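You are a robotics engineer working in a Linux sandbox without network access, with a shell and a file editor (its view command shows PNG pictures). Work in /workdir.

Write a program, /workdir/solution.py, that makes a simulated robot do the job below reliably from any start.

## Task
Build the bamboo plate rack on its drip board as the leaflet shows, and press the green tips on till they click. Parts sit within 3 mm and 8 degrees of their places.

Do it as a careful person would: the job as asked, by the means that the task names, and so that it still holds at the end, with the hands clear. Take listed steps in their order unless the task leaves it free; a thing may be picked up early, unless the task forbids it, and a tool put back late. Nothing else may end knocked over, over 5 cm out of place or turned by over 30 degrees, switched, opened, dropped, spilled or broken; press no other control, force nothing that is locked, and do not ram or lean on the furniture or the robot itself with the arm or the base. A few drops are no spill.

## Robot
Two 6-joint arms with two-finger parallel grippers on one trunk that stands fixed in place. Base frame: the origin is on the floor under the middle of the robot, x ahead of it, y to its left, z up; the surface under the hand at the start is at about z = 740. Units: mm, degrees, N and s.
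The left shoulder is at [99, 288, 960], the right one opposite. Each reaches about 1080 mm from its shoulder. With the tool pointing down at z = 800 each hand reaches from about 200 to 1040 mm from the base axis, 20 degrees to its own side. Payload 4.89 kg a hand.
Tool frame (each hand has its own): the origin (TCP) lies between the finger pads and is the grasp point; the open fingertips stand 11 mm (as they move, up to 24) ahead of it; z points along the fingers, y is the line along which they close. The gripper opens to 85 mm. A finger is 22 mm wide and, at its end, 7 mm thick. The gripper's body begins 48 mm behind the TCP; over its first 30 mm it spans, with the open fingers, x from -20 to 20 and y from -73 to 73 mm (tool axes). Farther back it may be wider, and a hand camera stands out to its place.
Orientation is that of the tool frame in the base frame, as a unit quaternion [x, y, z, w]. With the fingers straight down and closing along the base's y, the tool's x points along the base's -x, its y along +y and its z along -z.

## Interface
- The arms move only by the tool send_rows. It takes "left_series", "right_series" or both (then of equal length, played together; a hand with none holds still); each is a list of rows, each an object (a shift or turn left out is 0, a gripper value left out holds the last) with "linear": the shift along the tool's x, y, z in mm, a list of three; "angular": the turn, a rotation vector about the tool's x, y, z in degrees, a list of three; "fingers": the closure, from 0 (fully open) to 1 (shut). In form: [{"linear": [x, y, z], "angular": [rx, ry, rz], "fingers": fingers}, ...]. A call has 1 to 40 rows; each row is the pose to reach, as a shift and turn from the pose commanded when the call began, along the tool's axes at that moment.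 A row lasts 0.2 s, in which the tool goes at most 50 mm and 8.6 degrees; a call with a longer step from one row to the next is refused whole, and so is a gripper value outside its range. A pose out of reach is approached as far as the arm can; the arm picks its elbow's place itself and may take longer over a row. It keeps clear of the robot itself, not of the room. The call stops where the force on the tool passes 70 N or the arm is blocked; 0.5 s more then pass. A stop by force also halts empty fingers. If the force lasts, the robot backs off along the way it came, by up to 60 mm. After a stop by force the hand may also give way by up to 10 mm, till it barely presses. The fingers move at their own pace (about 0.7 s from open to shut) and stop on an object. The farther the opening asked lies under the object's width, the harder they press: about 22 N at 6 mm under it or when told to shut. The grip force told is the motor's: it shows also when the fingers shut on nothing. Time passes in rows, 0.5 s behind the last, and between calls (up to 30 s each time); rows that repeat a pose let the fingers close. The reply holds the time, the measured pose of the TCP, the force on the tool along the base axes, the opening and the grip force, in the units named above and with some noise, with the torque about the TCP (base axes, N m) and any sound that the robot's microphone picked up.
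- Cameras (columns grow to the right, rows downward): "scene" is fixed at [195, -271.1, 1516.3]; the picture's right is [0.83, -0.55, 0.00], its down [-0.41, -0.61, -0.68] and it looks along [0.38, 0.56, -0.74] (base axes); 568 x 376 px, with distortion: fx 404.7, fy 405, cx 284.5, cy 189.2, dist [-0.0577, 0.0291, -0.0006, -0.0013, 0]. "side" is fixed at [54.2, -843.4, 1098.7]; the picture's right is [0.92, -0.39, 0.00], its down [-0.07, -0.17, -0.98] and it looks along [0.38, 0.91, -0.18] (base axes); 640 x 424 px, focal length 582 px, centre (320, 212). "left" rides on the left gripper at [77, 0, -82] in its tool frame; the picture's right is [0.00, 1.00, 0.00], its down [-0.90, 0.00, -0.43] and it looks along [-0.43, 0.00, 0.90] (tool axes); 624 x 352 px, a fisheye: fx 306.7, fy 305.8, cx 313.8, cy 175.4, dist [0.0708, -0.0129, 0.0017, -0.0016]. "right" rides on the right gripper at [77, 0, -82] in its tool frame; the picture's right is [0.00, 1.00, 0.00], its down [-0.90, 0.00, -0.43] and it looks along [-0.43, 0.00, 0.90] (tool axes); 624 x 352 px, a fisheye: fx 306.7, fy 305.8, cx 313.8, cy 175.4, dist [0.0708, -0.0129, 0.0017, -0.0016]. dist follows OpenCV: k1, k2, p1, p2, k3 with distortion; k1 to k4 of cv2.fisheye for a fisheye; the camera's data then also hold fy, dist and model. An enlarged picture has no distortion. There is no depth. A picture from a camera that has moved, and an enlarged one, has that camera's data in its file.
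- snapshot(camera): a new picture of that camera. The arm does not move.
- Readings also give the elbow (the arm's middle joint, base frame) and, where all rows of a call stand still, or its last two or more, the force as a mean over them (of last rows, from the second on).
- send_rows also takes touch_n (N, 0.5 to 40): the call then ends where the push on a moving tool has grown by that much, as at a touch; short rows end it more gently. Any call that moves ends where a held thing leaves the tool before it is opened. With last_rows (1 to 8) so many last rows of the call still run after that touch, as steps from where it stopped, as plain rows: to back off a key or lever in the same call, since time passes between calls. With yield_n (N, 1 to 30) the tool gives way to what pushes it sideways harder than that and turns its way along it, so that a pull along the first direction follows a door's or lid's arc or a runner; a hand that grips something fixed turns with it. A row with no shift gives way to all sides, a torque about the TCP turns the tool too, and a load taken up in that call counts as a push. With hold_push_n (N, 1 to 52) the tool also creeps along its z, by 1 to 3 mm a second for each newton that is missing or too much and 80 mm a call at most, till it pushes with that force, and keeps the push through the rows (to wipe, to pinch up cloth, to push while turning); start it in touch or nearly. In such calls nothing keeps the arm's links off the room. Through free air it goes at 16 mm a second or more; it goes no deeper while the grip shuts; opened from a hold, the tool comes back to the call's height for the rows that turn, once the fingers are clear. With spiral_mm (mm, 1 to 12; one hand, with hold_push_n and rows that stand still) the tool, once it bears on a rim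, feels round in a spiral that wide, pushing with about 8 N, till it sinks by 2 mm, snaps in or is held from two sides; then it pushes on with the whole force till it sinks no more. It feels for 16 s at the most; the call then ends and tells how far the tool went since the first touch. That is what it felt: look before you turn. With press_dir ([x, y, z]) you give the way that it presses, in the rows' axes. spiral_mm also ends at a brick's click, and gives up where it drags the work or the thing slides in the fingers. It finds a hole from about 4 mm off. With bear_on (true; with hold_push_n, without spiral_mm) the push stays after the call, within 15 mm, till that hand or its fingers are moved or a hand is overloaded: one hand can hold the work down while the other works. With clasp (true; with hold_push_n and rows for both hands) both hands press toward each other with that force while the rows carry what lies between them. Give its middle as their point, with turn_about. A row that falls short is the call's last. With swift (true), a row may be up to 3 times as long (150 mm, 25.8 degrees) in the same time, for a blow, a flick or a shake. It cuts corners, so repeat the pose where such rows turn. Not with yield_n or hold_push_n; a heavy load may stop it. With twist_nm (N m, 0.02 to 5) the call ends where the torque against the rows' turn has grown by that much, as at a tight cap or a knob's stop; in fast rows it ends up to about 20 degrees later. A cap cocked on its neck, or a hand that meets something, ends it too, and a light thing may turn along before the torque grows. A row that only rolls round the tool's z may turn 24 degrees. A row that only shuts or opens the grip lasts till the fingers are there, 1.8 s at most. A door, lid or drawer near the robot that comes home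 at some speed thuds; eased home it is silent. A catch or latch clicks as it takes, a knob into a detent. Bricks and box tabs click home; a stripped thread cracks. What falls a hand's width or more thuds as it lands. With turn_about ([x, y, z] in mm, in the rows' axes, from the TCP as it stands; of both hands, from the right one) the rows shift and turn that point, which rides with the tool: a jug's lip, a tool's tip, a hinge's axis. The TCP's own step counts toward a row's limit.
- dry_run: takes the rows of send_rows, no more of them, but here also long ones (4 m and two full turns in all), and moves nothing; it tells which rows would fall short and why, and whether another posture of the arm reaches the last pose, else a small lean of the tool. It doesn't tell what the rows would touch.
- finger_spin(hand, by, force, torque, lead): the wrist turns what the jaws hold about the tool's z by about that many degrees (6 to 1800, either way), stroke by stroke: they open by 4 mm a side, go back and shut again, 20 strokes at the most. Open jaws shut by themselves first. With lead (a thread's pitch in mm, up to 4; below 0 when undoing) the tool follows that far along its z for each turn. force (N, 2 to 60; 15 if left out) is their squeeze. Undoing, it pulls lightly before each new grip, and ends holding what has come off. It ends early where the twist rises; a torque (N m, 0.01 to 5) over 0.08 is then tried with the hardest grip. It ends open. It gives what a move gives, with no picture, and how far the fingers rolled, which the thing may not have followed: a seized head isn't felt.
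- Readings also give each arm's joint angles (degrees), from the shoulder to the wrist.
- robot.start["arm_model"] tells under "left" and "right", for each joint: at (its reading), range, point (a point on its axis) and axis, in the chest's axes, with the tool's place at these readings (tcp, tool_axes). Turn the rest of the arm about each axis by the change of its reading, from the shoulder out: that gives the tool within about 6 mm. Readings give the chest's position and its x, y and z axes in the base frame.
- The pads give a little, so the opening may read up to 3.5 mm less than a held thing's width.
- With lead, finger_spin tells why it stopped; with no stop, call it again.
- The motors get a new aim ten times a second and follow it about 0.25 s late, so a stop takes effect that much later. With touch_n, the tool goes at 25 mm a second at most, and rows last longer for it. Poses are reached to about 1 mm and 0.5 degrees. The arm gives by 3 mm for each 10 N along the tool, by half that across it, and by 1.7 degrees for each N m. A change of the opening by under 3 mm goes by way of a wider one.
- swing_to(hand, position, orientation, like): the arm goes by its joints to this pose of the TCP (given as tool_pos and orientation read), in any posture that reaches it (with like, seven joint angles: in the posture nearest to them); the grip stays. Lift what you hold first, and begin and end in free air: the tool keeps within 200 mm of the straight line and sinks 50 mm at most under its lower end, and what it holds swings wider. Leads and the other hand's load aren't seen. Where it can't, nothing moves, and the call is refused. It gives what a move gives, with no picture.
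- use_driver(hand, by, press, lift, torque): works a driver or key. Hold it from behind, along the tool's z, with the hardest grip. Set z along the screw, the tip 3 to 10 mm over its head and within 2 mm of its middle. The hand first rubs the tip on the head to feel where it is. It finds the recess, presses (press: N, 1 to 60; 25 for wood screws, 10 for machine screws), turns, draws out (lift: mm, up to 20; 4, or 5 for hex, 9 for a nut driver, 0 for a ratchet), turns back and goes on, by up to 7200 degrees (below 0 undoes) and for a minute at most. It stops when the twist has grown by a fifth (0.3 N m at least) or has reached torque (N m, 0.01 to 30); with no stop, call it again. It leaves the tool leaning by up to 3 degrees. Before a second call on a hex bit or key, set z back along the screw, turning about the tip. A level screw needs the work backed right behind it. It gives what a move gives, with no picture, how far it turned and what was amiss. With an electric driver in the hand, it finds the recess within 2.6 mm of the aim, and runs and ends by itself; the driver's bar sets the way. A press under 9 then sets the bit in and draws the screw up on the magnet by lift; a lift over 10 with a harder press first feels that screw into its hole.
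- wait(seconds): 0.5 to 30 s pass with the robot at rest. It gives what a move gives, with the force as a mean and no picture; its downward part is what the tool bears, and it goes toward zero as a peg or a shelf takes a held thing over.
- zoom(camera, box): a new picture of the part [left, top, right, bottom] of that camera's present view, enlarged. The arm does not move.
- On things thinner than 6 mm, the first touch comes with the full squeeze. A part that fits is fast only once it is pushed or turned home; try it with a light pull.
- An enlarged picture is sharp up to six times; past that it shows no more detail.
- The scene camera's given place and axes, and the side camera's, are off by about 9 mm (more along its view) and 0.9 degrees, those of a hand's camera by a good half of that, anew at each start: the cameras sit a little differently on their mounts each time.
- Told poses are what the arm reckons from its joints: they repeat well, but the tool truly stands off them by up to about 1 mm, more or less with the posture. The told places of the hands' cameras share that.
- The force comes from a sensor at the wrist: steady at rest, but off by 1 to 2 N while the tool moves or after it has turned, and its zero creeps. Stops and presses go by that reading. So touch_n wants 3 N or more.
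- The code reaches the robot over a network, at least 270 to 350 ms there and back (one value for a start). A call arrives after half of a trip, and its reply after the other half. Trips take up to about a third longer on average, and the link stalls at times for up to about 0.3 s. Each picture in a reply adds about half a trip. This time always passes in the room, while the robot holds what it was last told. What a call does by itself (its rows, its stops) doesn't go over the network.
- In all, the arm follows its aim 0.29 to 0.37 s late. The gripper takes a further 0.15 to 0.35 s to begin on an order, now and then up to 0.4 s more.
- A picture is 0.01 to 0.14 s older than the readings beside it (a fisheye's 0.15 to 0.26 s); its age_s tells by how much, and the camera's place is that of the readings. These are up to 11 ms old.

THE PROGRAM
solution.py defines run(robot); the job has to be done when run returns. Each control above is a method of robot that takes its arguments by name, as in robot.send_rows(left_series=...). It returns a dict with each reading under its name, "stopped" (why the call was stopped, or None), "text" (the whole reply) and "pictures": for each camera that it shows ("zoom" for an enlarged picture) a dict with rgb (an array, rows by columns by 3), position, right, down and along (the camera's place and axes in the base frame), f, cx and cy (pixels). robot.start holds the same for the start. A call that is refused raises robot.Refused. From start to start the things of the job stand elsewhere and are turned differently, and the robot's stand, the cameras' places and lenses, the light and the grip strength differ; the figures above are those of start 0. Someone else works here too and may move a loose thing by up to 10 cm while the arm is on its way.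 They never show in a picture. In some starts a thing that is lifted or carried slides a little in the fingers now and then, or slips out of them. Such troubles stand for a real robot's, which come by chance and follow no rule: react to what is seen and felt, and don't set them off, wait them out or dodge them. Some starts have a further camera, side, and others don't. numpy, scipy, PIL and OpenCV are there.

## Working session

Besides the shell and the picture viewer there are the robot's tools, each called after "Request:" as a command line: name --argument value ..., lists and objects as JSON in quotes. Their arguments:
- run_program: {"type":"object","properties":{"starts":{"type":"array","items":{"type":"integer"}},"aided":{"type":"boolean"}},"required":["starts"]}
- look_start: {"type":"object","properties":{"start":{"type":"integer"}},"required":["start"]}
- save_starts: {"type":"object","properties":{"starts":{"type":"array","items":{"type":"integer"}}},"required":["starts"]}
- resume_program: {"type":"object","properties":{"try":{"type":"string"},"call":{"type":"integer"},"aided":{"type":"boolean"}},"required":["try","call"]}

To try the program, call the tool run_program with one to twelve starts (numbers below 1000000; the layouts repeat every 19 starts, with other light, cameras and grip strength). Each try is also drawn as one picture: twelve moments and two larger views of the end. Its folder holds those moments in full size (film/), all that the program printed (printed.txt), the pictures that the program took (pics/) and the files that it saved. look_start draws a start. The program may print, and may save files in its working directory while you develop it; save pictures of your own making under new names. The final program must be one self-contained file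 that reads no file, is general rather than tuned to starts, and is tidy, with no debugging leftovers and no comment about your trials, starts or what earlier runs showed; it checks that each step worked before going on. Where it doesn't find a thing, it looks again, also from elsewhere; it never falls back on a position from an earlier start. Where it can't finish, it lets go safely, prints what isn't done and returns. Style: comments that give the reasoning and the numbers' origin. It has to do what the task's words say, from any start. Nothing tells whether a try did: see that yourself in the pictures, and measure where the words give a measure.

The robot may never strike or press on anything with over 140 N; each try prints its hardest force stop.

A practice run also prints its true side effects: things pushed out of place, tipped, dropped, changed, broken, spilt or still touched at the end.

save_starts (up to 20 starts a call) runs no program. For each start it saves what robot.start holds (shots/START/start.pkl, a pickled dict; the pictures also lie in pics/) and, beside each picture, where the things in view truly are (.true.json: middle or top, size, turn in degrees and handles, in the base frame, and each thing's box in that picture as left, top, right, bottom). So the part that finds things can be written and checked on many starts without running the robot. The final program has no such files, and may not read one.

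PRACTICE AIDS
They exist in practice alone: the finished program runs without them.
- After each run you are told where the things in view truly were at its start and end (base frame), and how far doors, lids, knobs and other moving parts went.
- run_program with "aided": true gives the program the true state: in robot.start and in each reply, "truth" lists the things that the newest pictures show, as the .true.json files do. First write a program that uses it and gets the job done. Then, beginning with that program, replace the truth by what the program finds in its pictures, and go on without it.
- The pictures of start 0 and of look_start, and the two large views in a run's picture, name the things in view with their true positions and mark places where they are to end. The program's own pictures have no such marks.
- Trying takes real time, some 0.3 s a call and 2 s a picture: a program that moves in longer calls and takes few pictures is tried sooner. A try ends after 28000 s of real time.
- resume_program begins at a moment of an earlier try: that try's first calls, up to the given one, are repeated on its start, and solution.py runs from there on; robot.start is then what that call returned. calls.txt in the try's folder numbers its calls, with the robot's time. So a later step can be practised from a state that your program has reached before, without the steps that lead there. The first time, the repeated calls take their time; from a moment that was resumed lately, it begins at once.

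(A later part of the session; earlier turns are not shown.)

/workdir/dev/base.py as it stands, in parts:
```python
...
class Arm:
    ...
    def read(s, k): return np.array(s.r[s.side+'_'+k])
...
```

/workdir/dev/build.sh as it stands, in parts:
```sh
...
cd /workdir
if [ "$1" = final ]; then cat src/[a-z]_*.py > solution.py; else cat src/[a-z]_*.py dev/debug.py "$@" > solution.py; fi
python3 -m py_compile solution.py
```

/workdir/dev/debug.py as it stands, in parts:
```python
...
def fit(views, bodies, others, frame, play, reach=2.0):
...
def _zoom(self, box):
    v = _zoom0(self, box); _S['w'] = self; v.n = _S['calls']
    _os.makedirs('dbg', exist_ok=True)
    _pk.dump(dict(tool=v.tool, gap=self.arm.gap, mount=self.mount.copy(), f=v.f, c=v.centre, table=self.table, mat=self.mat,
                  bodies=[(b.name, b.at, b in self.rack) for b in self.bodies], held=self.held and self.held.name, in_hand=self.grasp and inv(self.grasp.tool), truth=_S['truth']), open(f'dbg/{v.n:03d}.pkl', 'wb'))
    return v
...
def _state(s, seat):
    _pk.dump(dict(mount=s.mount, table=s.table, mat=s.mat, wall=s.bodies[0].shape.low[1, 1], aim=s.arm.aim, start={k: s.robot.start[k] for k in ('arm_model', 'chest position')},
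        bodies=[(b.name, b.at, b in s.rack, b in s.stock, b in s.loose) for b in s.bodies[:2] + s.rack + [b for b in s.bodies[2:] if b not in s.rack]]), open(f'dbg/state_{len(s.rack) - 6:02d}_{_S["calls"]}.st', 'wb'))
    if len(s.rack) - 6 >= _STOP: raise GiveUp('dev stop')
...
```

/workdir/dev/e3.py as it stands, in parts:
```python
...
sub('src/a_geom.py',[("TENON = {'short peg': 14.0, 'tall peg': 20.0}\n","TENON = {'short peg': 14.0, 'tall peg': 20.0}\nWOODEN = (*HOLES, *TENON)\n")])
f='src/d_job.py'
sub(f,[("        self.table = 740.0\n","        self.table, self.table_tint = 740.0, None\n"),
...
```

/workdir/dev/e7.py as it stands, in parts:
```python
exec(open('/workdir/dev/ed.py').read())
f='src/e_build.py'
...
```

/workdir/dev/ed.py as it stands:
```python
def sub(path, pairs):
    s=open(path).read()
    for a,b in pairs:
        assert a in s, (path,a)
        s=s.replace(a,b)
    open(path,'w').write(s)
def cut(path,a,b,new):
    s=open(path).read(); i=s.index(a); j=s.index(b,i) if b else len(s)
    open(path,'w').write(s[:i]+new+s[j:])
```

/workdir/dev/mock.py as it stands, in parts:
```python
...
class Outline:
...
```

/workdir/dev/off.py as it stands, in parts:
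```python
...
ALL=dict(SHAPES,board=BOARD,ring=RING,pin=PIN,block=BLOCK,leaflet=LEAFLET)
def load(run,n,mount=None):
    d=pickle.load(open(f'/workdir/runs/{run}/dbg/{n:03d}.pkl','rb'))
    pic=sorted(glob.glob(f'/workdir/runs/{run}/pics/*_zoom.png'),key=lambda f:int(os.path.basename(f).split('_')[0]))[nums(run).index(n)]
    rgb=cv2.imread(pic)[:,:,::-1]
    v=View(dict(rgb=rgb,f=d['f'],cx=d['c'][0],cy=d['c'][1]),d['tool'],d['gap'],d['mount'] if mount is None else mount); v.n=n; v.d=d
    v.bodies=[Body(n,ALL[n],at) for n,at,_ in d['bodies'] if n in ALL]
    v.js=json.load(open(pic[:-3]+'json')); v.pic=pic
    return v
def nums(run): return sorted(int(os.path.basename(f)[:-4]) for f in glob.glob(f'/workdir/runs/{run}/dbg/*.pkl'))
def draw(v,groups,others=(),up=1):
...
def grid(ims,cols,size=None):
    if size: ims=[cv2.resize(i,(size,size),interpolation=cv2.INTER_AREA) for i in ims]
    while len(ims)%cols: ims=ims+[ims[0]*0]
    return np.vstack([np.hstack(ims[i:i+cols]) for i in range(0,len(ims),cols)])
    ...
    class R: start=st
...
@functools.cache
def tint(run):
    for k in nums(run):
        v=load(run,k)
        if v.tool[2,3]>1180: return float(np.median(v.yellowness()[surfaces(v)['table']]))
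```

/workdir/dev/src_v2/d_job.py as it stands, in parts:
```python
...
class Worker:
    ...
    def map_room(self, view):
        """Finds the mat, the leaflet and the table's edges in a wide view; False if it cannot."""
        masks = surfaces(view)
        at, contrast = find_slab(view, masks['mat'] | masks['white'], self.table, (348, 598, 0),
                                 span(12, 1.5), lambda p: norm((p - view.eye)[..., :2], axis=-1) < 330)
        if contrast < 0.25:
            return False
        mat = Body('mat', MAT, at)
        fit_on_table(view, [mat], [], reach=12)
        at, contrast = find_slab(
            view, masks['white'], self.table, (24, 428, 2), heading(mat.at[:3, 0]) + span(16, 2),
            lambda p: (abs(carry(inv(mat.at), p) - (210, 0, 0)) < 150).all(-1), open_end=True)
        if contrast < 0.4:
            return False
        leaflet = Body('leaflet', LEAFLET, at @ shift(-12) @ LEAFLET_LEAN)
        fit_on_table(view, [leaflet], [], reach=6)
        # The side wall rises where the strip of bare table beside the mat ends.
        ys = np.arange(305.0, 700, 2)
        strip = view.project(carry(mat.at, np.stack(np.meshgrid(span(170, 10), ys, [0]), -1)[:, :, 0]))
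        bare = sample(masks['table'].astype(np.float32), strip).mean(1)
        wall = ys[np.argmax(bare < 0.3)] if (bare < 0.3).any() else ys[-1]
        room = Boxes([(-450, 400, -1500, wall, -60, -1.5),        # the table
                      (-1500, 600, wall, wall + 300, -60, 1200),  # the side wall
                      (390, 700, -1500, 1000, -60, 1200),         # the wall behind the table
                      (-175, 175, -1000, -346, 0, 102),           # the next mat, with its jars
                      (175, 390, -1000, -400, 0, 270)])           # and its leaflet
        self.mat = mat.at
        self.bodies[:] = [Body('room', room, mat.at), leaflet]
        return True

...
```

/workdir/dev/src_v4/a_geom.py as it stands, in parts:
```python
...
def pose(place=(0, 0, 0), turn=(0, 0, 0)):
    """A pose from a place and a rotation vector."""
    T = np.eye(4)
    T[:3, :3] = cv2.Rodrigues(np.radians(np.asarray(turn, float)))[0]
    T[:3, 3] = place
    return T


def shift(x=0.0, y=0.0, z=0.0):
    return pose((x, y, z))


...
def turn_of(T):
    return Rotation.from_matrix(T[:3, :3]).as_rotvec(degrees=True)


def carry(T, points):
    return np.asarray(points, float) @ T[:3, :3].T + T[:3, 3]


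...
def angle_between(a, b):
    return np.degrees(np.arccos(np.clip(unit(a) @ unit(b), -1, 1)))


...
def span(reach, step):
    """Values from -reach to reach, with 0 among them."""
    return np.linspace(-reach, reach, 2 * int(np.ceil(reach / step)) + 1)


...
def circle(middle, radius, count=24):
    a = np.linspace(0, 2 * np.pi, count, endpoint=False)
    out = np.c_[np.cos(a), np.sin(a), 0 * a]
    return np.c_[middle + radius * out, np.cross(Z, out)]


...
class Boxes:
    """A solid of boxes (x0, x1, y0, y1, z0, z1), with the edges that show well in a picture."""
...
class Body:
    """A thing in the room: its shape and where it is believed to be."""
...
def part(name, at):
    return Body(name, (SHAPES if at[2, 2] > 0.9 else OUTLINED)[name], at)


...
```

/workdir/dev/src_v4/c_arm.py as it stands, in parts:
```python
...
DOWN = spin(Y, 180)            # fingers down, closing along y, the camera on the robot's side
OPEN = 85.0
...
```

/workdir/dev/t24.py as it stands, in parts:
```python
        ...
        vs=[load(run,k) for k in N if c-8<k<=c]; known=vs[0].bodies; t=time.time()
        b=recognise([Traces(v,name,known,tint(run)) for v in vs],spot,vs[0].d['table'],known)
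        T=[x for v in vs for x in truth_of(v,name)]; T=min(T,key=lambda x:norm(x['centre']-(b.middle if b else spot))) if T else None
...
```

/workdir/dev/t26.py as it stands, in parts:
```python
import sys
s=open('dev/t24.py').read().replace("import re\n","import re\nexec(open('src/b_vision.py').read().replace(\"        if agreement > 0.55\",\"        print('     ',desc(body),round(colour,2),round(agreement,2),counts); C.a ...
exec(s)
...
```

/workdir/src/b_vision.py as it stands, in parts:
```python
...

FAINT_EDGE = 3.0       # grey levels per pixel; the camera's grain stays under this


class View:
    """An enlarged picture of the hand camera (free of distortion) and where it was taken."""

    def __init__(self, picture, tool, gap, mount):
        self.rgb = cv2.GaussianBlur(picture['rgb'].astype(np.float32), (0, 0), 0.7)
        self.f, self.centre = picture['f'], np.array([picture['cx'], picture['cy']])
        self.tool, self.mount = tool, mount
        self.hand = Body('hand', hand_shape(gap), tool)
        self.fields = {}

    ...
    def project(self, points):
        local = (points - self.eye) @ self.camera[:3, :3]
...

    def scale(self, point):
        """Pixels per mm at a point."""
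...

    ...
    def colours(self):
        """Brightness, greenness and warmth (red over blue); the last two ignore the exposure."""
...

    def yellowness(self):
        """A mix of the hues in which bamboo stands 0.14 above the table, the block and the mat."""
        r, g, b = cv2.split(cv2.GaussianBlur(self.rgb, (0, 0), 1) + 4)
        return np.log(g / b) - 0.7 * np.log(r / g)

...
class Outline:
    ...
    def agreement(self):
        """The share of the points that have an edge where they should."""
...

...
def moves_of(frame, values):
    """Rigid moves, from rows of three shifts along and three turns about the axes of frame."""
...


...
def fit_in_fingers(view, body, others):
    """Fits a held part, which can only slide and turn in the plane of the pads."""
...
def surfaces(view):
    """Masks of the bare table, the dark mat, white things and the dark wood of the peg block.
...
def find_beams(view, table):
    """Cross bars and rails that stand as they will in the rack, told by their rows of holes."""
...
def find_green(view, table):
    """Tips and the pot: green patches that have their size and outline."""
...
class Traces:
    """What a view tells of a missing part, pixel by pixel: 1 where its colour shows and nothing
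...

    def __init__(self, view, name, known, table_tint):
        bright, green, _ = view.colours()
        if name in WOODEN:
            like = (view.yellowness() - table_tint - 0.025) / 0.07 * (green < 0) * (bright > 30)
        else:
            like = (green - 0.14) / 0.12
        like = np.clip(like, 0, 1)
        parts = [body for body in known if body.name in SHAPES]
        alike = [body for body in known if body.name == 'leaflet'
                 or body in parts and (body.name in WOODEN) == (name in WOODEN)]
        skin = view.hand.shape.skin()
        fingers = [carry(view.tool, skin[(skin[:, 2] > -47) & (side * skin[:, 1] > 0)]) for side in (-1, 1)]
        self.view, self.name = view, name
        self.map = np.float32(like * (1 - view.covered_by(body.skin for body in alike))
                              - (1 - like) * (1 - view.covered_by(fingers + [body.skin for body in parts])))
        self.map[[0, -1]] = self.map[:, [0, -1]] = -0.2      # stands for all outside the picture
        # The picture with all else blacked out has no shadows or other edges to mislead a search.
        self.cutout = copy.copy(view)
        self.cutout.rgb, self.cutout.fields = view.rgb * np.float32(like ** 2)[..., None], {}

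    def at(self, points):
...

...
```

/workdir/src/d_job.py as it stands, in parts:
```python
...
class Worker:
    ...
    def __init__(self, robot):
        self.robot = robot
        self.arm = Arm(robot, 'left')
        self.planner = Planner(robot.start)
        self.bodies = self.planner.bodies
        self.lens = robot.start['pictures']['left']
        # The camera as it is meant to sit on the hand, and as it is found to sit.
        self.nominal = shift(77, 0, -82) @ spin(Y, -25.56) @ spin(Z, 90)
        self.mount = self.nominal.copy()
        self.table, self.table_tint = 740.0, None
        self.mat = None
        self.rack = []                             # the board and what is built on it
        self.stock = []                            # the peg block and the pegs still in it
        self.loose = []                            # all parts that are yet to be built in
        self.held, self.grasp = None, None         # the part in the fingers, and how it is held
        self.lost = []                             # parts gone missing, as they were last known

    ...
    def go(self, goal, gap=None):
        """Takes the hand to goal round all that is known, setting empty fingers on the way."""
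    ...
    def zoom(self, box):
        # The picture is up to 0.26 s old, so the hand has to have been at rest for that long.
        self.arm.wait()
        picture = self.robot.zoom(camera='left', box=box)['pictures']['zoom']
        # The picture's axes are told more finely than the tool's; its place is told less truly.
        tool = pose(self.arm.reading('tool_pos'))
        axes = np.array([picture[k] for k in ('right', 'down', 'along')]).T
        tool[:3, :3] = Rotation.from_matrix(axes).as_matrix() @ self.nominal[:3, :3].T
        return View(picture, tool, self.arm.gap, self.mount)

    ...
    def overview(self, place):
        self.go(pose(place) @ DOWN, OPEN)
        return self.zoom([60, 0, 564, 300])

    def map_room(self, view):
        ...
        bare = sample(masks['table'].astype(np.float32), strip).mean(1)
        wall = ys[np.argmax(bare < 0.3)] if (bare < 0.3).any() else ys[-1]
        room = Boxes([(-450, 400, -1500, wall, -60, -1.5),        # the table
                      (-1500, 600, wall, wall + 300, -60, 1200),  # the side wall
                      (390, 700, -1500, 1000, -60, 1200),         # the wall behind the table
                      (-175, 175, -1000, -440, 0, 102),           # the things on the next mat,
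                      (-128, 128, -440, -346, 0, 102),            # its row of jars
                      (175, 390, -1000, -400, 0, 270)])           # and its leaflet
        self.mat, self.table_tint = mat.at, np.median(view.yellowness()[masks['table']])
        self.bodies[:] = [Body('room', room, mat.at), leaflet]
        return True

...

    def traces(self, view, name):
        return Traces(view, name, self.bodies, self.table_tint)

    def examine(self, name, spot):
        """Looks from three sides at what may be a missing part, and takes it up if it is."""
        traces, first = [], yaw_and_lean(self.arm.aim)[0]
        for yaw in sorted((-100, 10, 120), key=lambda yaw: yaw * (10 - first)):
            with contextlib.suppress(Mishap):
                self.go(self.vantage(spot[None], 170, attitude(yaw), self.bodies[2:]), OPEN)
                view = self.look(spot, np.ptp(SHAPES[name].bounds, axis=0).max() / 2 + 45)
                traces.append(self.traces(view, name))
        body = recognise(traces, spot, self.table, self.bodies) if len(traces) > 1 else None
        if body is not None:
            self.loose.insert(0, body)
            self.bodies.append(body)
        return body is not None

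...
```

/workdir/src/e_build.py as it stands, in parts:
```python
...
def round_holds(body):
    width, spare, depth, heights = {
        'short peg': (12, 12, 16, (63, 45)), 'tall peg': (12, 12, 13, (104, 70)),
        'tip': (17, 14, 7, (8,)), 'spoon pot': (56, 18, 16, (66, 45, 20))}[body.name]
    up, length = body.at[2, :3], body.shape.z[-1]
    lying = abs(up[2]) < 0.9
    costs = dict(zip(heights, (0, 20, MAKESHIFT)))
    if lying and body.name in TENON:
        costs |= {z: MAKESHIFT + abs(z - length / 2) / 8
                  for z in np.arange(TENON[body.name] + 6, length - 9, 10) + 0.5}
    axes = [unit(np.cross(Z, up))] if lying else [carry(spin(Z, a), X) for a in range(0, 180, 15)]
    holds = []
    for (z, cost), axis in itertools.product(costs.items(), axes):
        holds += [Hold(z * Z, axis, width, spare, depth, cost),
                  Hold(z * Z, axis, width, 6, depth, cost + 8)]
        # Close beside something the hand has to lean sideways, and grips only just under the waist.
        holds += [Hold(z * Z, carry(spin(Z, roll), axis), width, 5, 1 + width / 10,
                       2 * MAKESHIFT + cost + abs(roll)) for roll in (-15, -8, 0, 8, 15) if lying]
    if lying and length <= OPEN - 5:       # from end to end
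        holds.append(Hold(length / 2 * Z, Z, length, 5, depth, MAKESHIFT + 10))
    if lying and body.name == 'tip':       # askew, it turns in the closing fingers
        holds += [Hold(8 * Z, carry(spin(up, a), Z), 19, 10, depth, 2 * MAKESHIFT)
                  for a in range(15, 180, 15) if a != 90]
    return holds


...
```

View /tmp/c.png

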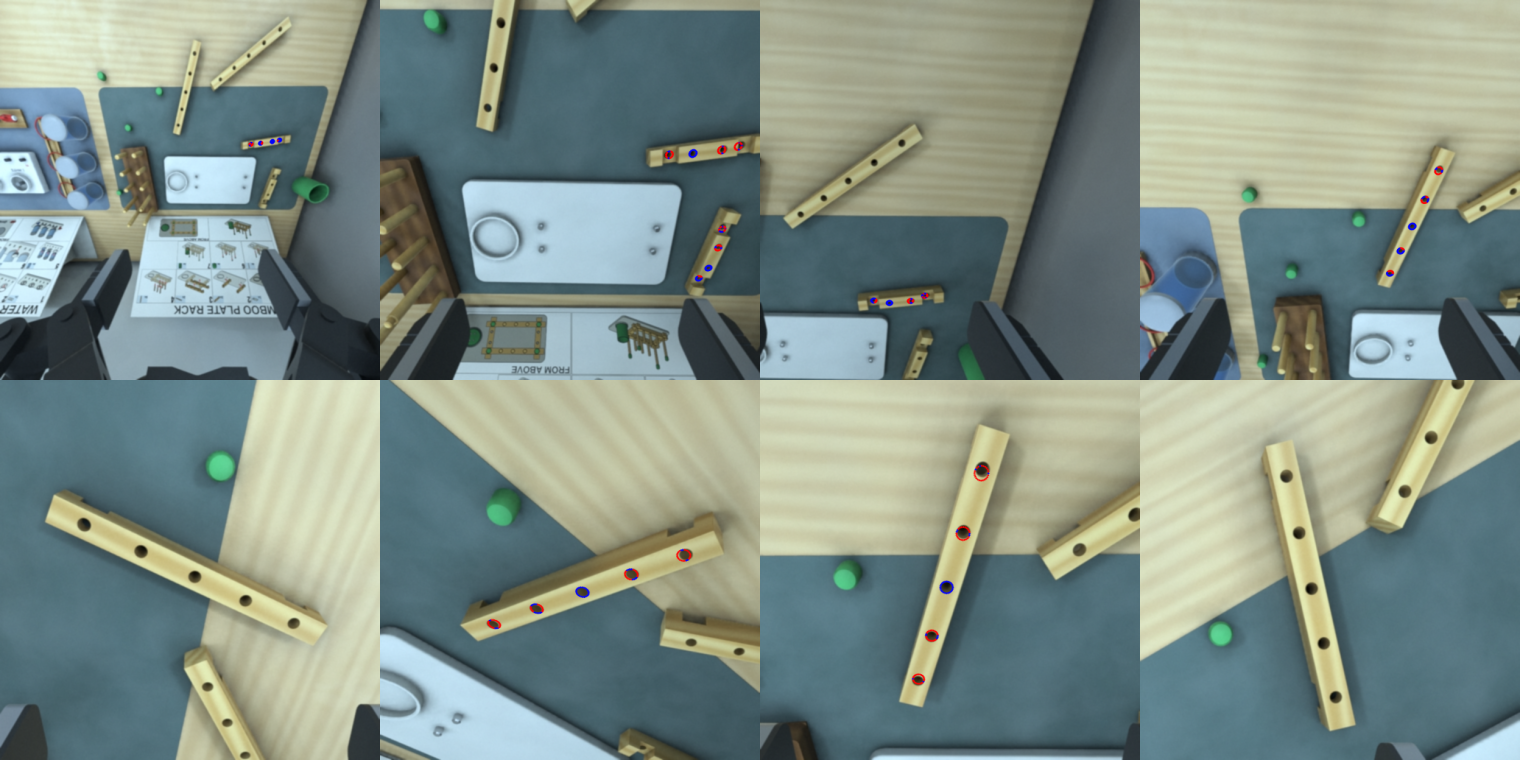

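```bash
cd /workdir && cat > dev/t33.py <<'EOF'
exec(open('/workdir/dev/off.py').read())
r='022_start2002'
v=load(r,16); w=v.colours()[2]
for px in ((138,237),(232,281),(320,323),(403,362)): print([round(float(w[px[1]+d[1],px[0]+d[0]]),2) for d in ((16,7),(-16,-7),(7,-15),(-7,15))])
ims=[]
for r in sorted(glob.glob('/workdir/runs/02*')+glob.glob('/workdir/runs/019*')):
    r=os.path.basename(r); v=load(r,nums(r)[0]); m=surfaces(v); b,g,w=v.colours()
    wall=[l.split('(')[-1][:5] for l in open(f'/workdir/runs/{r}/log.txt') if 'room True' in l]
    print(r,'warm %.2f bright %.0f green %.2f'%(np.median(w[m['table']]),np.median(b[m['table']]),np.median(g[m['table']])),'mat g %.2f'%np.percentile(g[m['mat']],80),'max g %.2f'%np.percentile(g[b>25],99.95),wall)
v=load('022_start2002',4); m=surfaces(v); b,g,w=v.colours()
cv2.imwrite('/tmp/c.png',np.hstack([draw(v,[]),cv2.cvtColor(np.uint8(m['table'])*255,cv2.COLOR_GRAY2BGR)])[:420])
EOF
python3 dev/t33.py | sort -k3 -n | awk 'NR<=12 || NR>38'
```

```text
022_start2002 warm 0.13 bright 188 green 0.02 mat g -0.05 max g 0.35 ['305.0', '305.0', '305.0']
[0.38, 0.42, 0.25, 0.29]
[0.42, 0.42, 0.26, 0.26]
[0.45, 0.43, 0.27, 0.27]
019_start155 warm 0.29 bright 151 green -0.08 mat g -0.00 max g 0.42 ['333.0', '327.0']
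[0.37, 0.37, 0.32, 0.29]
022_start2003 warm 0.33 bright 184 green -0.12 mat g -0.00 max g 0.43 ['327.0', '327.0']
020_start178 warm 0.38 bright 193 green -0.14 mat g 0.02 max g 0.42 ['329.0', '327.0']
020_start180 warm 0.38 bright 177 green -0.11 mat g 0.04 max g 0.50 ['305.0', '327.0']
022_start2012 warm 0.38 bright 132 green -0.13 mat g 0.02 max g 0.45 ['327.0', '327.0']
020_start171 warm 0.40 bright 154 green -0.16 mat g 0.02 max g 0.46 ['337.0', '327.0']
020_start184 warm 0.40 bright 202 green -0.14 mat g 0.04 max g 0.45 ['305.0', '329.0']
022_start2004 warm 0.51 bright 148 green -0.20 mat g 0.08 max g 0.54 ['323.0', '327.0']
022_start2034 warm 0.52 bright 167 green -0.24 mat g 0.05 max g 0.48 ['327.0', '327.0']
019_start163 warm 0.54 bright 161 green -0.24 mat g 0.05 max g 0.48 ['327.0', '327.0']
019_start154 warm 0.56 bright 167 green -0.24 mat g 0.05 max g 0.49 ['327.0', '327.0']
```

View /tmp/c.png

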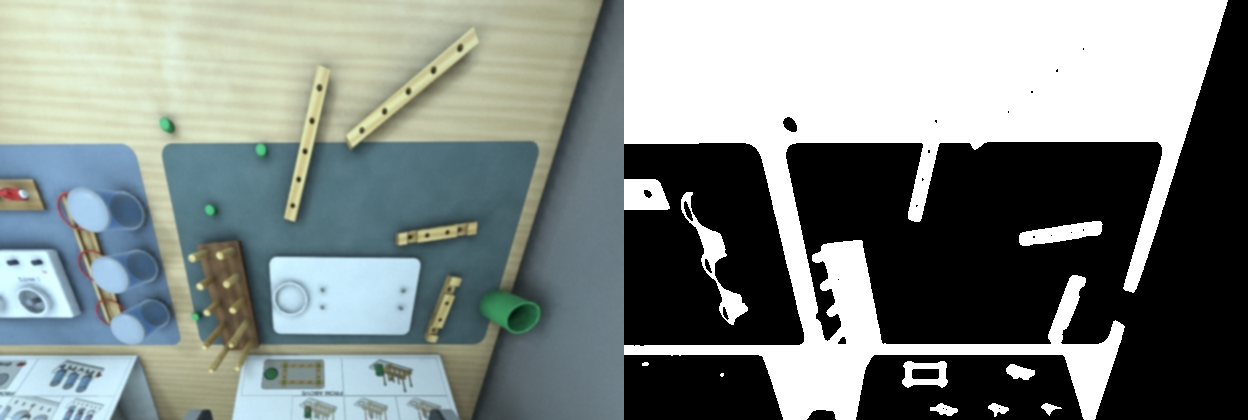

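```bash
cd /workdir && python3 - <<'EOF'
exec(open('dev/ed.py').read())
sub('src/b_vision.py',[("""FAINT_EDGE = 3.0       # grey levels per pixel; the camera's grain stays under this
""","""FAINT_EDGE = 3.0       # grey levels per pixel; the camera's grain stays under this
# The table's red, green and blue in neutral light. All pictures are balanced to show it so.
TABLE_COLOUR = np.array([1.19, 1.0, 0.75])
"""),("""    def __init__(self, picture, tool, gap, mount):
        self.rgb = cv2.GaussianBlur(picture['rgb'].astype(np.float32), (0, 0), 0.7)
""","""    def __init__(self, picture, gains, tool, gap, mount):
        self.rgb = cv2.GaussianBlur(np.float32(picture['rgb'] * gains), (0, 0), 0.7)
"""),('''        """A mix of the hues in which bamboo stands 0.14 above the table, the block and the mat."""
        r, g, b = cv2.split(cv2.GaussianBlur(self.rgb, (0, 0), 1) + 4)
''','''        """A mix of the hues that is 0.14 for bamboo and about 0 for the table, block and mat."""
        r, g, b = cv2.split(np.float32((cv2.GaussianBlur(self.rgb, (0, 0), 1) + 4) / TABLE_COLOUR))
'''),("def __init__(self, view, name, known, table_tint):","def __init__(self, view, name, known):"),
("view.yellowness() - table_tint - 0.025","view.yellowness() - 0.025")])
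sub('src/d_job.py',[("""        self.table, self.table_tint = 740.0, None
        self.mat = None
""","""        self.gains = np.ones(3)                    # undo the cast of the camera and the light
        self.table, self.mat = 740.0, None
"""),("View(picture, tool, self.arm.gap, self.mount)","View(picture, self.gains, tool, self.arm.gap, self.mount)"),
("""        self.go(pose(place) @ DOWN, OPEN)
        return self.zoom([60, 0, 564, 300])
""",'''        """A wide view from a place, by which the colours are balanced."""
        self.go(pose(place) @ DOWN, OPEN)
        view = self.zoom([60, 0, 564, 300])
        colour = np.median(view.rgb[surfaces(view)['table']], axis=0) + 4
        gains = TABLE_COLOUR * colour[1] / colour
        self.gains *= gains
        view.rgb *= gains
        return view
'''),("self.mat, self.table_tint = mat.at, np.median(view.yellowness()[masks['table']])","self.mat = mat.at"),
("""    def traces(self, view, name):
        return Traces(view, name, self.bodies, self.table_tint)

""",""),("self.traces(view, name)","Traces(view, name, self.bodies)")])
sub('dev/off.py',[("def load(run,n,mount=None):","def load(run,n,mount=None,raw=False):"),("cy=d['c'][1]),d['tool']","cy=d['c'][1]),np.ones(3) if raw else gains(run),d['tool']")])
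cut('dev/off.py',"def tint(run):",None,"""def gains(run):
    d=pickle.load(open(f'/workdir/runs/{run}/dbg/{nums(run)[-1]:03d}.pkl','rb'))
    if 'gains' in d: return d['gains']
    v=load(run,nums(run)[0],raw=True); c=np.median(v.rgb[surfaces(v)['table']],axis=0)+4
    return TABLE_COLOUR*c[1]/c
""")
sub('dev/debug.py',[("_pk.dump(dict(tool=v.tool,","_pk.dump(dict(gains=self.gains.copy(), as_picked=self.as_picked, tool=v.tool,"),("_pk.dump(dict(mount=s.mount,","_pk.dump(dict(gains=s.gains, mount=s.mount,")])
EOF
grep -n "tint" dev/t24.py dev/t17.py; sed -i 's/,tint(run)//; s/,tint(r)//' dev/t24.py dev/t17.py; cat dev/t24.py
cat > dev/t34.py <<'EOF'
exec(open('/workdir/dev/off.py').read())
r='022_start2002'; print(gains(r))
for n in nums(r)[:12]:
    v=load(r,n); bs=max((find_beams(v,740+up) for up in span(18,6)),key=len); m=surfaces(v)['table']; print(n,[b.name for b in bs+find_green(v,740)],np.median(v.colours()[2][m]).round(2),np.median(v.yellowness()[m]).round(3))
# brute force in-finger
r='022_start2004'
for n in (193,199):
    v=load(r,n); given=v.tool@load(r,193).d['in_hand']; pads=v.tool@shift(z=12); R=[]
    rng=np.random.default_rng(0)
    for k in range(250):
        x,z,a=rng.uniform((-10,-5,-45),(12,25,-5))
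        b=part('short peg',moves_of(pads,np.array([[x,0,z,0,a,0]]))[0]@given)
        for reach in (4,2,1.2): m=fit([v],[b],v.bodies,pads,(4,.3,4,.3,4,.3),reach)
        d=inv(pads)@b.at@inv(given)@pads; R.append((round(m,2),*d[:3,3].round(1),*turn_of(d).round(1),*carry(inv(v.tool),b.at[:3,3]).round(1)))
    print(np.array(sorted(R,reverse=True)[:8]))
EOF
OMP_NUM_THREADS=1 timeout 560 python3 dev/t34.py
```

```text
dev/t24.py:16:        b=recognise([Traces(v,name,known,tint(run)) for v in vs],spot,vs[0].d['table'],known)
# replay the examine calls of runs (new log format), compare with the truth
exec(open('/workdir/dev/off.py').read())
import re
def truth_of(v,name):
    t=v.d['truth']; t=t['things'] if isinstance(t,dict) else t
    return [x for x in t if x['name']==name]
for run in sys.argv[2:]:
    N=nums(run); seen=[]
    for l in open(f'runs/{run}/log.txt'):
        m=re.match(r'  \. examine ([a-z ]+) (\[.*?\]) call (\d+) (.*)',l)
        if not m or not re.search(sys.argv[1],m[1]+m[4]): continue
        name,spot,c=m[1],np.array(eval(m[2])),int(m[3])
        if sum(norm(spot-s)<25 for s in seen)>=2: continue
        seen.append(spot)
        vs=[load(run,k) for k in N if c-8<k<=c]; known=vs[0].bodies; t=time.time()
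        b=recognise([Traces(v,name,known) for v in vs],spot,vs[0].d['table'],known)
        T=[x for v in vs for x in truth_of(v,name)]; T=min(T,key=lambda x:norm(x['centre']-(b.middle if b else spot))) if T else None
        print(run[-3:],c,m[4][-22:],'->',b and desc(b),T and (T['centre'],T['tilt'],b and round(float(norm(T['centre']-b.middle)),1)),f'{time.time()-t:.0f}s',flush=True)
[1.21 1.   0.88]
4 ['long rail', 'long rail', 'cross bar', 'spoon pot', 'tip', 'tip'] 0.44 -0.005
7 ['cross bar', 'cross bar', 'tip'] 0.61 0.041
10 ['long rail', 'cross bar'] 0.47 0.01
13 ['long rail', 'tip', 'tip', 'tip', 'tip'] 0.46 0.004
16 ['long rail', 'tip'] 0.46 0.0
19 ['long rail', 'tip'] 0.49 0.018
22 ['long rail', 'tip'] 0.48 0.01
25 ['long rail'] 0.46 0.003
28 ['long rail', 'tip', 'tip', 'tip'] 0.45 0.003
31 ['long rail', 'tip'] 0.44 -0.011
34 ['tip', 'tip'] 0.49 0.003
37 ['tip'] 0.53 0.023
[[  0.72   8.2   -0.3   -0.3    0.1  -40.4    0.   -30.    -0.4   56.3 ]
 [  0.7    5.4   -0.6    3.2   -0.4  -40.6   -0.3  -33.    -0.1   59.6 ]
 [  0.69  -1.1    0.2   17.1    0.1  -23.5   -0.1  -24.8    0.1   82.8 ]
 [  0.68  -1.9    0.2   18.2    0.2  -23.3    0.1  -25.4   -0.    84.1 ]
 [  0.68  -2.9    0.1   19.7   -0.1  -22.3    0.   -25.4    0.2   85.9 ]
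 [  0.67  -2.2    0.2   18.9   -0.1  -22.4    0.1  -24.8    0.2   85.1 ]
 [  0.67  -3.     0.1   19.8   -0.1  -22.3    0.   -25.5    0.2   86.1 ]
 [  0.67  -3.1    0.1   20.    -0.1  -22.2    0.   -25.5    0.1   86.3 ]]
[[  0.7   -4.7    0.1   21.3   -0.1  -26.3   -0.1  -30.9    0.2   85.9 ]
 [  0.7   -4.9    0.    21.6   -0.1  -26.2   -0.1  -31.     0.2   86.2 ]
 [  0.69   7.7   -0.3    1.6    0.1  -39.9   -0.   -30.1   -0.4   58.5 ]
 [  0.69  -4.6    0.1   21.3   -0.1  -26.4    0.   -30.9    0.2   85.8 ]
 [  0.69  -4.7    0.1   21.3   -0.1  -26.3   -0.   -30.9    0.2   85.9 ]
 [  0.69  -5.3    0.    22.3   -0.2  -26.    -0.1  -31.3    0.2   87.  ]
 [  0.68  -4.5    0.1   21.    -0.1  -26.4    0.   -30.8    0.2   85.5 ]
 [  0.68  -4.5    0.1   20.9   -0.1  -26.4   -0.   -30.8    0.2   85.5 ]]
```

```bash
cd /workdir && cat > dev/t34.py <<'EOF'
exec(open('/workdir/dev/off.py').read())
r='022_start2004'; ims=[]
v=load(r,193); given=v.tool@v.d['in_hand']; pads=v.tool@shift(z=12)
for x,y,z,a in ((8.2,-.3,-.3,-40.4),(-1.1,.2,17.1,-23.5),(3.5,0,9,-32)):
    b=part('short peg',moves_of(pads,np.array([[x,y,z,0,a,0]]))[0]@given)
    m=fit([v],[b],v.bodies,pads,(1,.3,1,.3,1,.3),1.2); print(m, v.scale(b.middle))
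    ims.append(draw(v,[[b]],v.bodies,up=2)[20:780,560:960])
cv2.imwrite('/tmp/c.png',np.hstack(ims))
EOF
OMP_NUM_THREADS=1 python3 dev/t34.py
```

```text
0.71875 5.912678903873647
0.6785714285714286 5.135954688731465
0.3894736842105263 5.480151370715736
```

View /tmp/c.png

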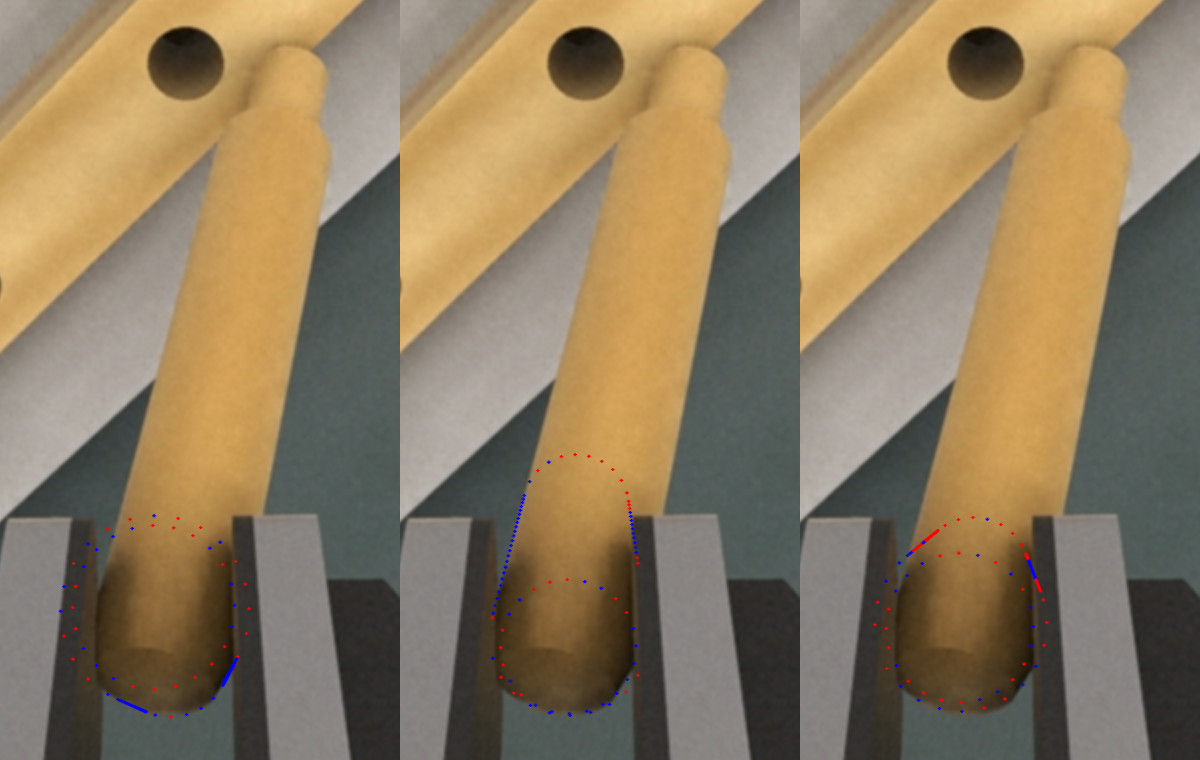

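```bash
cd /workdir && cat > dev/t35.py <<'EOF'
exec(open('/workdir/dev/off.py').read())
C=[('020_start171',440),('020_start174',173),('020_start176',357),('020_start180',306),('020_start180',465),('020_start180',500),('020_start180',544),('020_start186',324),('020_start186',360),('020_start186',399),('022_start2004',193),('022_start2004',199),('020_start174',494),('020_start174',531),('022_start2012',326),('020_start171',60),('019_start160',52),('020_start176',625)]
ims=[]
for r,n in C:
    v=load(r,n); given=v.tool@load(r,193 if n==199 else n).d['in_hand']; pads=v.tool@shift(z=12); b=part(v.d['held'],given); t=time.time()
    m=fit_in_fingers(v,b,v.bodies); d=inv(pads)@b.at@inv(given)@pads
    s=f'{r[-3:]}/{n} {m:.2f} {d[0,3]:.0f} {d[2,3]:.0f} a{turn_of(d)[1]:.0f} v{angle_between(b.at[:3,2],v.eye-b.middle):.0f}'; print(s,b.name,v.d['gap'],f'{time.time()-t:.1f}s')
    im=draw(v,[[b]],v.bodies); p=v.project(np.vstack([b.skin,part(b.name,given).skin])); c=(p.min(0)+p.max(0))/2; h=max(np.ptp(p,axis=0).max()/2+40,110)
    im=cv2.resize(cv2.getRectSubPix(im,(int(2*h),)*2,tuple(c)),(300,300),interpolation=cv2.INTER_AREA); cv2.putText(im,s,(2,12),0,.45,(0,255,255)); ims.append(im)
cv2.imwrite('/tmp/c.png',grid(ims[:15],5))
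EOF
OMP_NUM_THREADS=1 python3 dev/t35.py
```

```text
171/440 0.58 -6 22 a-9 v22 tall peg 11.9 2.5s
174/173 0.58 4 13 a-11 v23 short peg 11.5 1.5s
176/357 0.72 5 2 a-6 v21 short peg 12.0 1.6s
180/306 0.84 0 20 a-1 v29 tall peg 12.2 2.3s
180/465 0.87 -2 3 a-7 v27 tall peg 12.2 2.6s
180/500 0.73 -0 0 a0 v27 tall peg 12.2 2.6s
180/544 0.81 -1 -9 a-1 v29 tall peg 11.8 2.6s
186/324 0.90 3 20 a0 v28 short peg 11.5 2.2s
186/360 0.91 -4 4 a-7 v20 short peg 11.5 1.8s
186/399 0.86 2 -3 a-9 v11 short peg 11.5 1.7s
004/193 0.52 -7 -6 a-14 v26 short peg 12.0 1.7s
004/199 0.52 7 17 a-3 v26 short peg 12.0 1.8s
174/494 0.44 11 -1 a-21 v18 tip 17.1 1.2s
174/531 0.56 -1 4 a-13 v17 tip 16.5 1.0s
012/326 0.75 -2 -1 a10 v50 tip 17.2 1.0s
171/60 0.60 -5 10 a-0 v18 cross bar 18.5 1.2s
160/52 1.00 0 26 a-6 v27 cross bar 0.0 1.2s
176/625 0.69 -14 9 a-2 v35 spoon pot 54.0 2.7s
```

View /tmp/c.png

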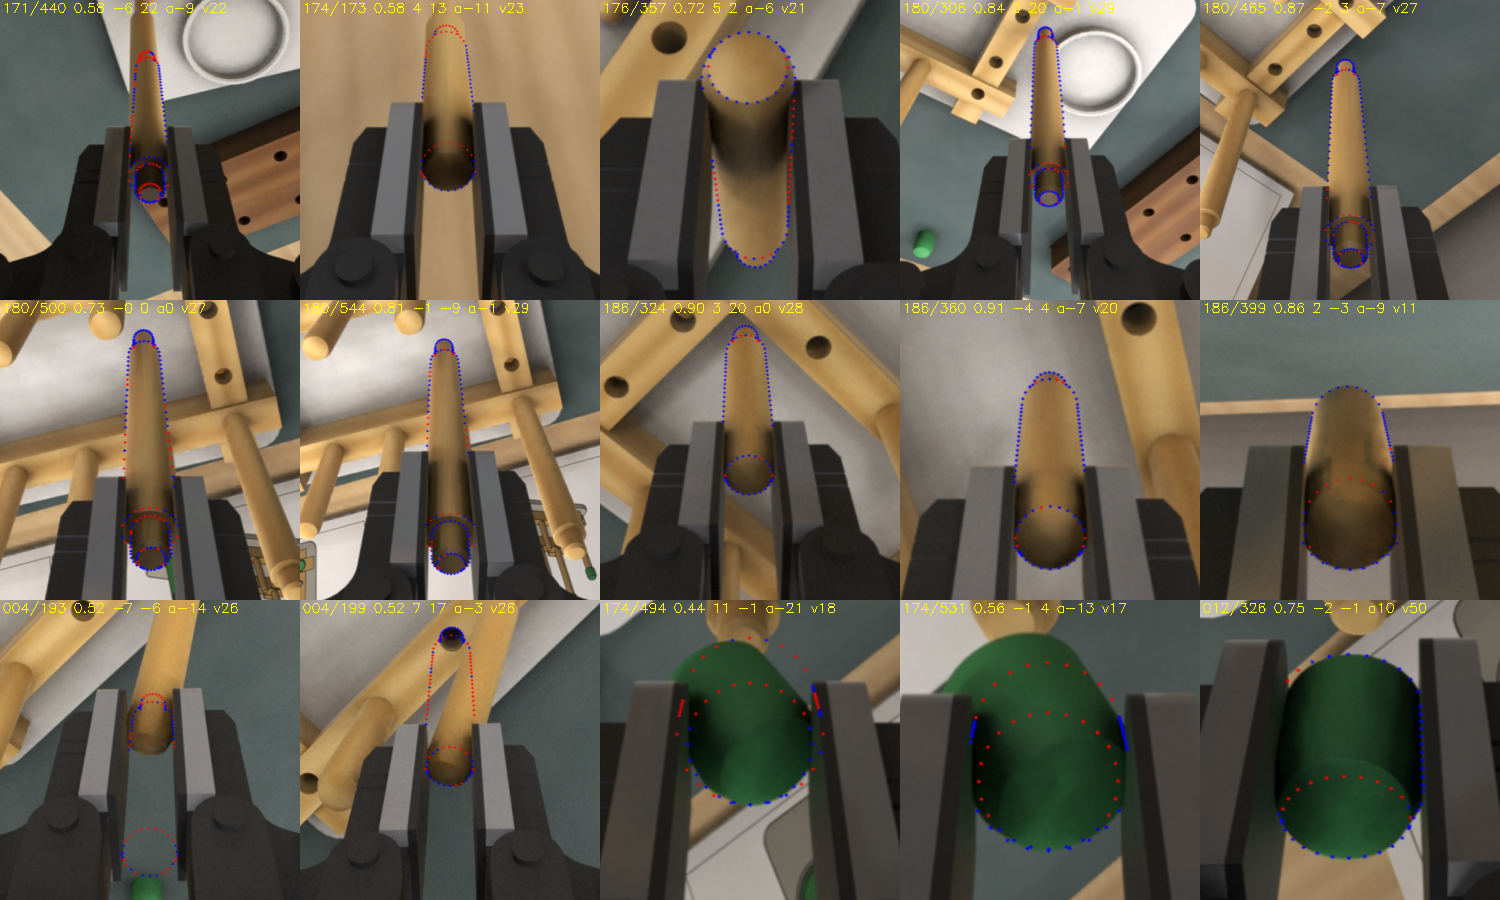

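```bash
cd /workdir && cat > dev/t36.py <<'EOF'
exec(open('/workdir/dev/off.py').read())
import re
ims=[]
for r in ('022_start2012','022_start2005','022_start2000'):
    L=open(f'runs/{r}/log.txt').read()
    vs=[int(x) for x in re.findall(r'plan (?:short|tall) peg.*\n  \. fit v(\d+)',L)]
    for n in vs[2:9:2]:
        v=load(r,n); blk=[b for b in v.bodies if b.name=='block'][0]; oth=[b for b in v.bodies if b is not blk]; out=[]
        for rad in (4,4.2,4.4,4.6,4.8,5):
            S=Boxes([(-103,103,-36,36,0,24)],[circle((x*44,y*22,24),rad) for x in range(-2,3) for y in (-1,1)])
            b=Body('block',S,blk.at.copy()); m=fit([v],[b],oth,b.at,(1,1,0,0,0,.2),1.2); out.append(round(m,2))
            if m>=max(out): best=b
        print(r,n,out,(best.at-blk.at)[:3,3]); ims.append(draw(v,[[best],[blk]],oth))
cv2.imwrite('/tmp/c.png',grid(ims[:3],3,420))
EOF
OMP_NUM_THREADS=1 python3 dev/t36.py
```

```text
022_start2012 155 [0.57, 0.69, 1.0, 1.0, 0.86, 0.64] [-0.2  -0.22  0.  ]
022_start2012 190 [0.0, 0.0, 0.0, 0.0, 0.0, 0.0] [0. 0. 0.]
022_start2012 226 [0.0, 0.0, 0.0, 0.0, 0.0, 0.0] [0. 0. 0.]
022_start2012 262 [0.0, 0.0, 0.0, 0.0, 0.0, 0.0] [0. 0. 0.]
022_start2005 147 [0.0, 0.0, 0.0, 0.0, 0.0, 0.0] [0. 0. 0.]
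022_start2005 181 [0.0, 0.0, 0.0, 0.0, 0.0, 0.0] [0. 0. 0.]
022_start2005 219 [0.0, 0.0, 0.0, 0.0, 0.0, 0.0] [0. 0. 0.]
022_start2005 253 [0.0, 0.0, 0.0, 0.0, 0.0, 0.0] [0. 0. 0.]
022_start2000 154 [0.0, 0.0, 0.0, 0.0, 0.0, 0.0] [0. 0. 0.]
022_start2000 190 [0.0, 0.0, 0.0, 0.0, 0.0, 0.0] [0. 0. 0.]
022_start2000 228 [0.0, 0.0, 0.0, 0.0, 0.0, 0.0] [0. 0. 0.]
022_start2000 271 [0.0, 0.0, 0.0, 0.0, 0.0, 0.0] [0. 0. 0.]
```

```bash
cd /workdir && cat > dev/t36.py <<'EOF'
exec(open('/workdir/dev/off.py').read())
ims=[]
def shape(rad,z=24): return Boxes([(-103,103,-36,36,0,z)],[circle((x*44,y*22,z),rad) for x in range(-2,3) for y in (-1,1)])
for r in ('022_start2012','022_start2005','022_start2001','022_start2034'):
    k=0
    for n in nums(r)[22:]:
        v=load(r,n); blk=[b for b in v.bodies if b.name=='block'][0]; oth=[b for b in v.bodies if b is not blk]; out=[]
        o=Outline(v,[Body('block',shape(4.5),blk.at)],oth)
        if len(o.points)<40 or k>3: continue
        k+=1
        for rad in (4.2,4.4,4.5,4.6,4.8):
            b=Body('block',shape(rad),blk.at.copy()); m=fit([v],[b],oth,b.at,(1,1,0,0,0,.2),1.2); out.append(round(m,2))
            if m>=max(out): best=b
        print(r,n,len(o.points),round(o.scale,1),out,(best.at-blk.at)[:3,3], round(Outline(v,[blk],oth).agreement(),2)); ims.append(draw(v,[[best],[blk]],oth))
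cv2.imwrite('/tmp/c.png',grid(ims[::5][:3],3,420))
EOF
OMP_NUM_THREADS=1 python3 dev/t36.py
```

```text
022_start2012 289 120 2.1 [1.0, 1.0, 1.0, 1.0, 0.51] [-0.44 -0.35  0.  ] 0.98
022_start2012 368 156 2.7 [0.72, 0.85, 0.85, 0.83, 0.49] [ 0.03 -0.78  0.  ] 0.13
022_start2012 375 143 4.8 [0.68, 0.97, 1.0, 1.0, 0.68] [-0.28 -1.34  0.  ] 0.0
022_start2012 385 161 2.0 [0.24, 0.23, 0.24, 0.24, 0.17] [-0.51 -0.2   0.  ] 0.31
022_start2005 277 121 1.9 [1.0, 1.0, 1.0, 0.9, 0.49] [-0.6   0.13  0.  ] 1.0
022_start2005 368 168 2.0 [0.25, 0.26, 0.27, 0.27, 0.18] [-0.84 -0.2   0.  ] 0.25
022_start2001 226 110 1.3 [0.98, 0.98, 0.98, 0.98, 0.68] [-0.17  0.26  0.  ] 1.0
022_start2001 359 48 1.8 [1.0, 1.0, 1.0, 1.0, 0.62] [0.13 0.16 0.  ] 1.0
022_start2001 373 240 1.2 [1.0, 1.0, 1.0, 1.0, 0.78] [-0.22 -0.17  0.  ] 0.99
022_start2001 387 41 1.9 [0.77, 1.0, 1.0, 1.0, 0.61] [ 0.02 -0.06  0.  ] 1.0
022_start2034 330 120 2.0 [0.99, 1.0, 1.0, 1.0, 0.54] [-1.27  0.2   0.  ] 0.86
022_start2034 420 96 2.0 [0.5, 0.5, 0.5, 0.5, 0.28] [-1.38  0.49  0.  ] 0.12
022_start2034 431 48 3.7 [0.6, 1.0, 1.0, 1.0, 0.54] [-1.31  0.26  0.  ] 0.83
```

```bash
cd /workdir && cat > dev/t37.py <<'EOF'
exec(open('/workdir/dev/off.py').read())
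r='022_start2004'; out=[]
for n in nums(r)[30:]:
    v=load(r,n); blk=[b for b in v.bodies if b.name=='block'][0]; oth=[b for b in v.bodies if b is not blk]
    o=Outline(v,[blk],oth)
    if o.usable: out.append((n,round(o.agreement(),2),*v.tool[:3,3].round().astype(int).tolist()))
print(out[:14])
EOF
OMP_NUM_THREADS=1 python3 dev/t37.py; grep -h "not where it was\|fell short\|stopped in.*force" runs/0[12]*/log.txt | grep "^Trying" | cut -c1-100 | sort | uniq -c; sed -n 196,215p runs/022_start2004/log.txt | cut -c1-160
```

```text
[(152, 1.0, 583, 57, 879), (169, 1.0, 573, 14, 878), (241, 0.11, 719, 296, 976), (269, 0.14, 719, 297, 976), (297, 0.11, 719, 296, 976), (325, 0.2, 719, 296, 976), (353, 0.09, 719, 296, 976), (381, 0.12, 719, 296, 976)]
     10 Trying again: the cross bar is not where it was
      3 Trying again: the hand fell short of its goal
      3 Trying again: the long rail is not where it was
      2 Trying again: the short peg is not where it was
      2 Trying again: the tall peg is not where it was
      3 Trying again: the tip is not where it was
  . examine short peg [722.4, 310.9, 754.6] call 236 short peg(745.2,278.3,756.7|-144.0 t90.0)
  . plan NONE short peg(745.2,278.3,756.7|-144.0 t90.0)
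  . stroke short peg(745.2,278.3,756.7|-144.0 t90.0) None
Trying again: the short peg is out of the reach of the fingers
  . hunt ('short peg', [array([721.75, 310.76, 756.74])]) call 238
  . examine short peg [719.8, 313.1, 754.6] call 250 short peg(745.1,278.3,756.6|38.1 t89.9)
  . plan NONE short peg(745.1,278.3,756.6|38.1 t89.9)
  . stroke short peg(745.1,278.3,756.6|38.1 t89.9) None
Trying again: the short peg is out of the reach of the fingers
  . hunt ('short peg', [array([721.69, 310.7 , 756.62])]) call 252
  . examine short peg [721.8, 311.1, 754.6] call 264 short peg(745.1,278.3,756.7|-145.7 t90.2)
  . plan NONE short peg(745.1,278.3,756.7|-145.7 t90.2)
  . stroke short peg(745.1,278.3,756.7|-145.7 t90.2) None
Trying again: the short peg is out of the reach of the fingers
  . hunt ('short peg', [array([721.69, 310.75, 756.59])]) call 266
  . examine short peg [719.5, 313.0, 754.6] call 278 short peg(745.1,278.4,756.6|-143.3 t89.9)
  . plan NONE short peg(745.1,278.4,756.6|-143.3 t89.9)
  . stroke short peg(745.1,278.4,756.6|-143.3 t89.9) None
Trying again: the short peg is out of the reach of the fingers
  . hunt ('short peg', [array([721.67, 310.86, 756.65])]) call 280
```

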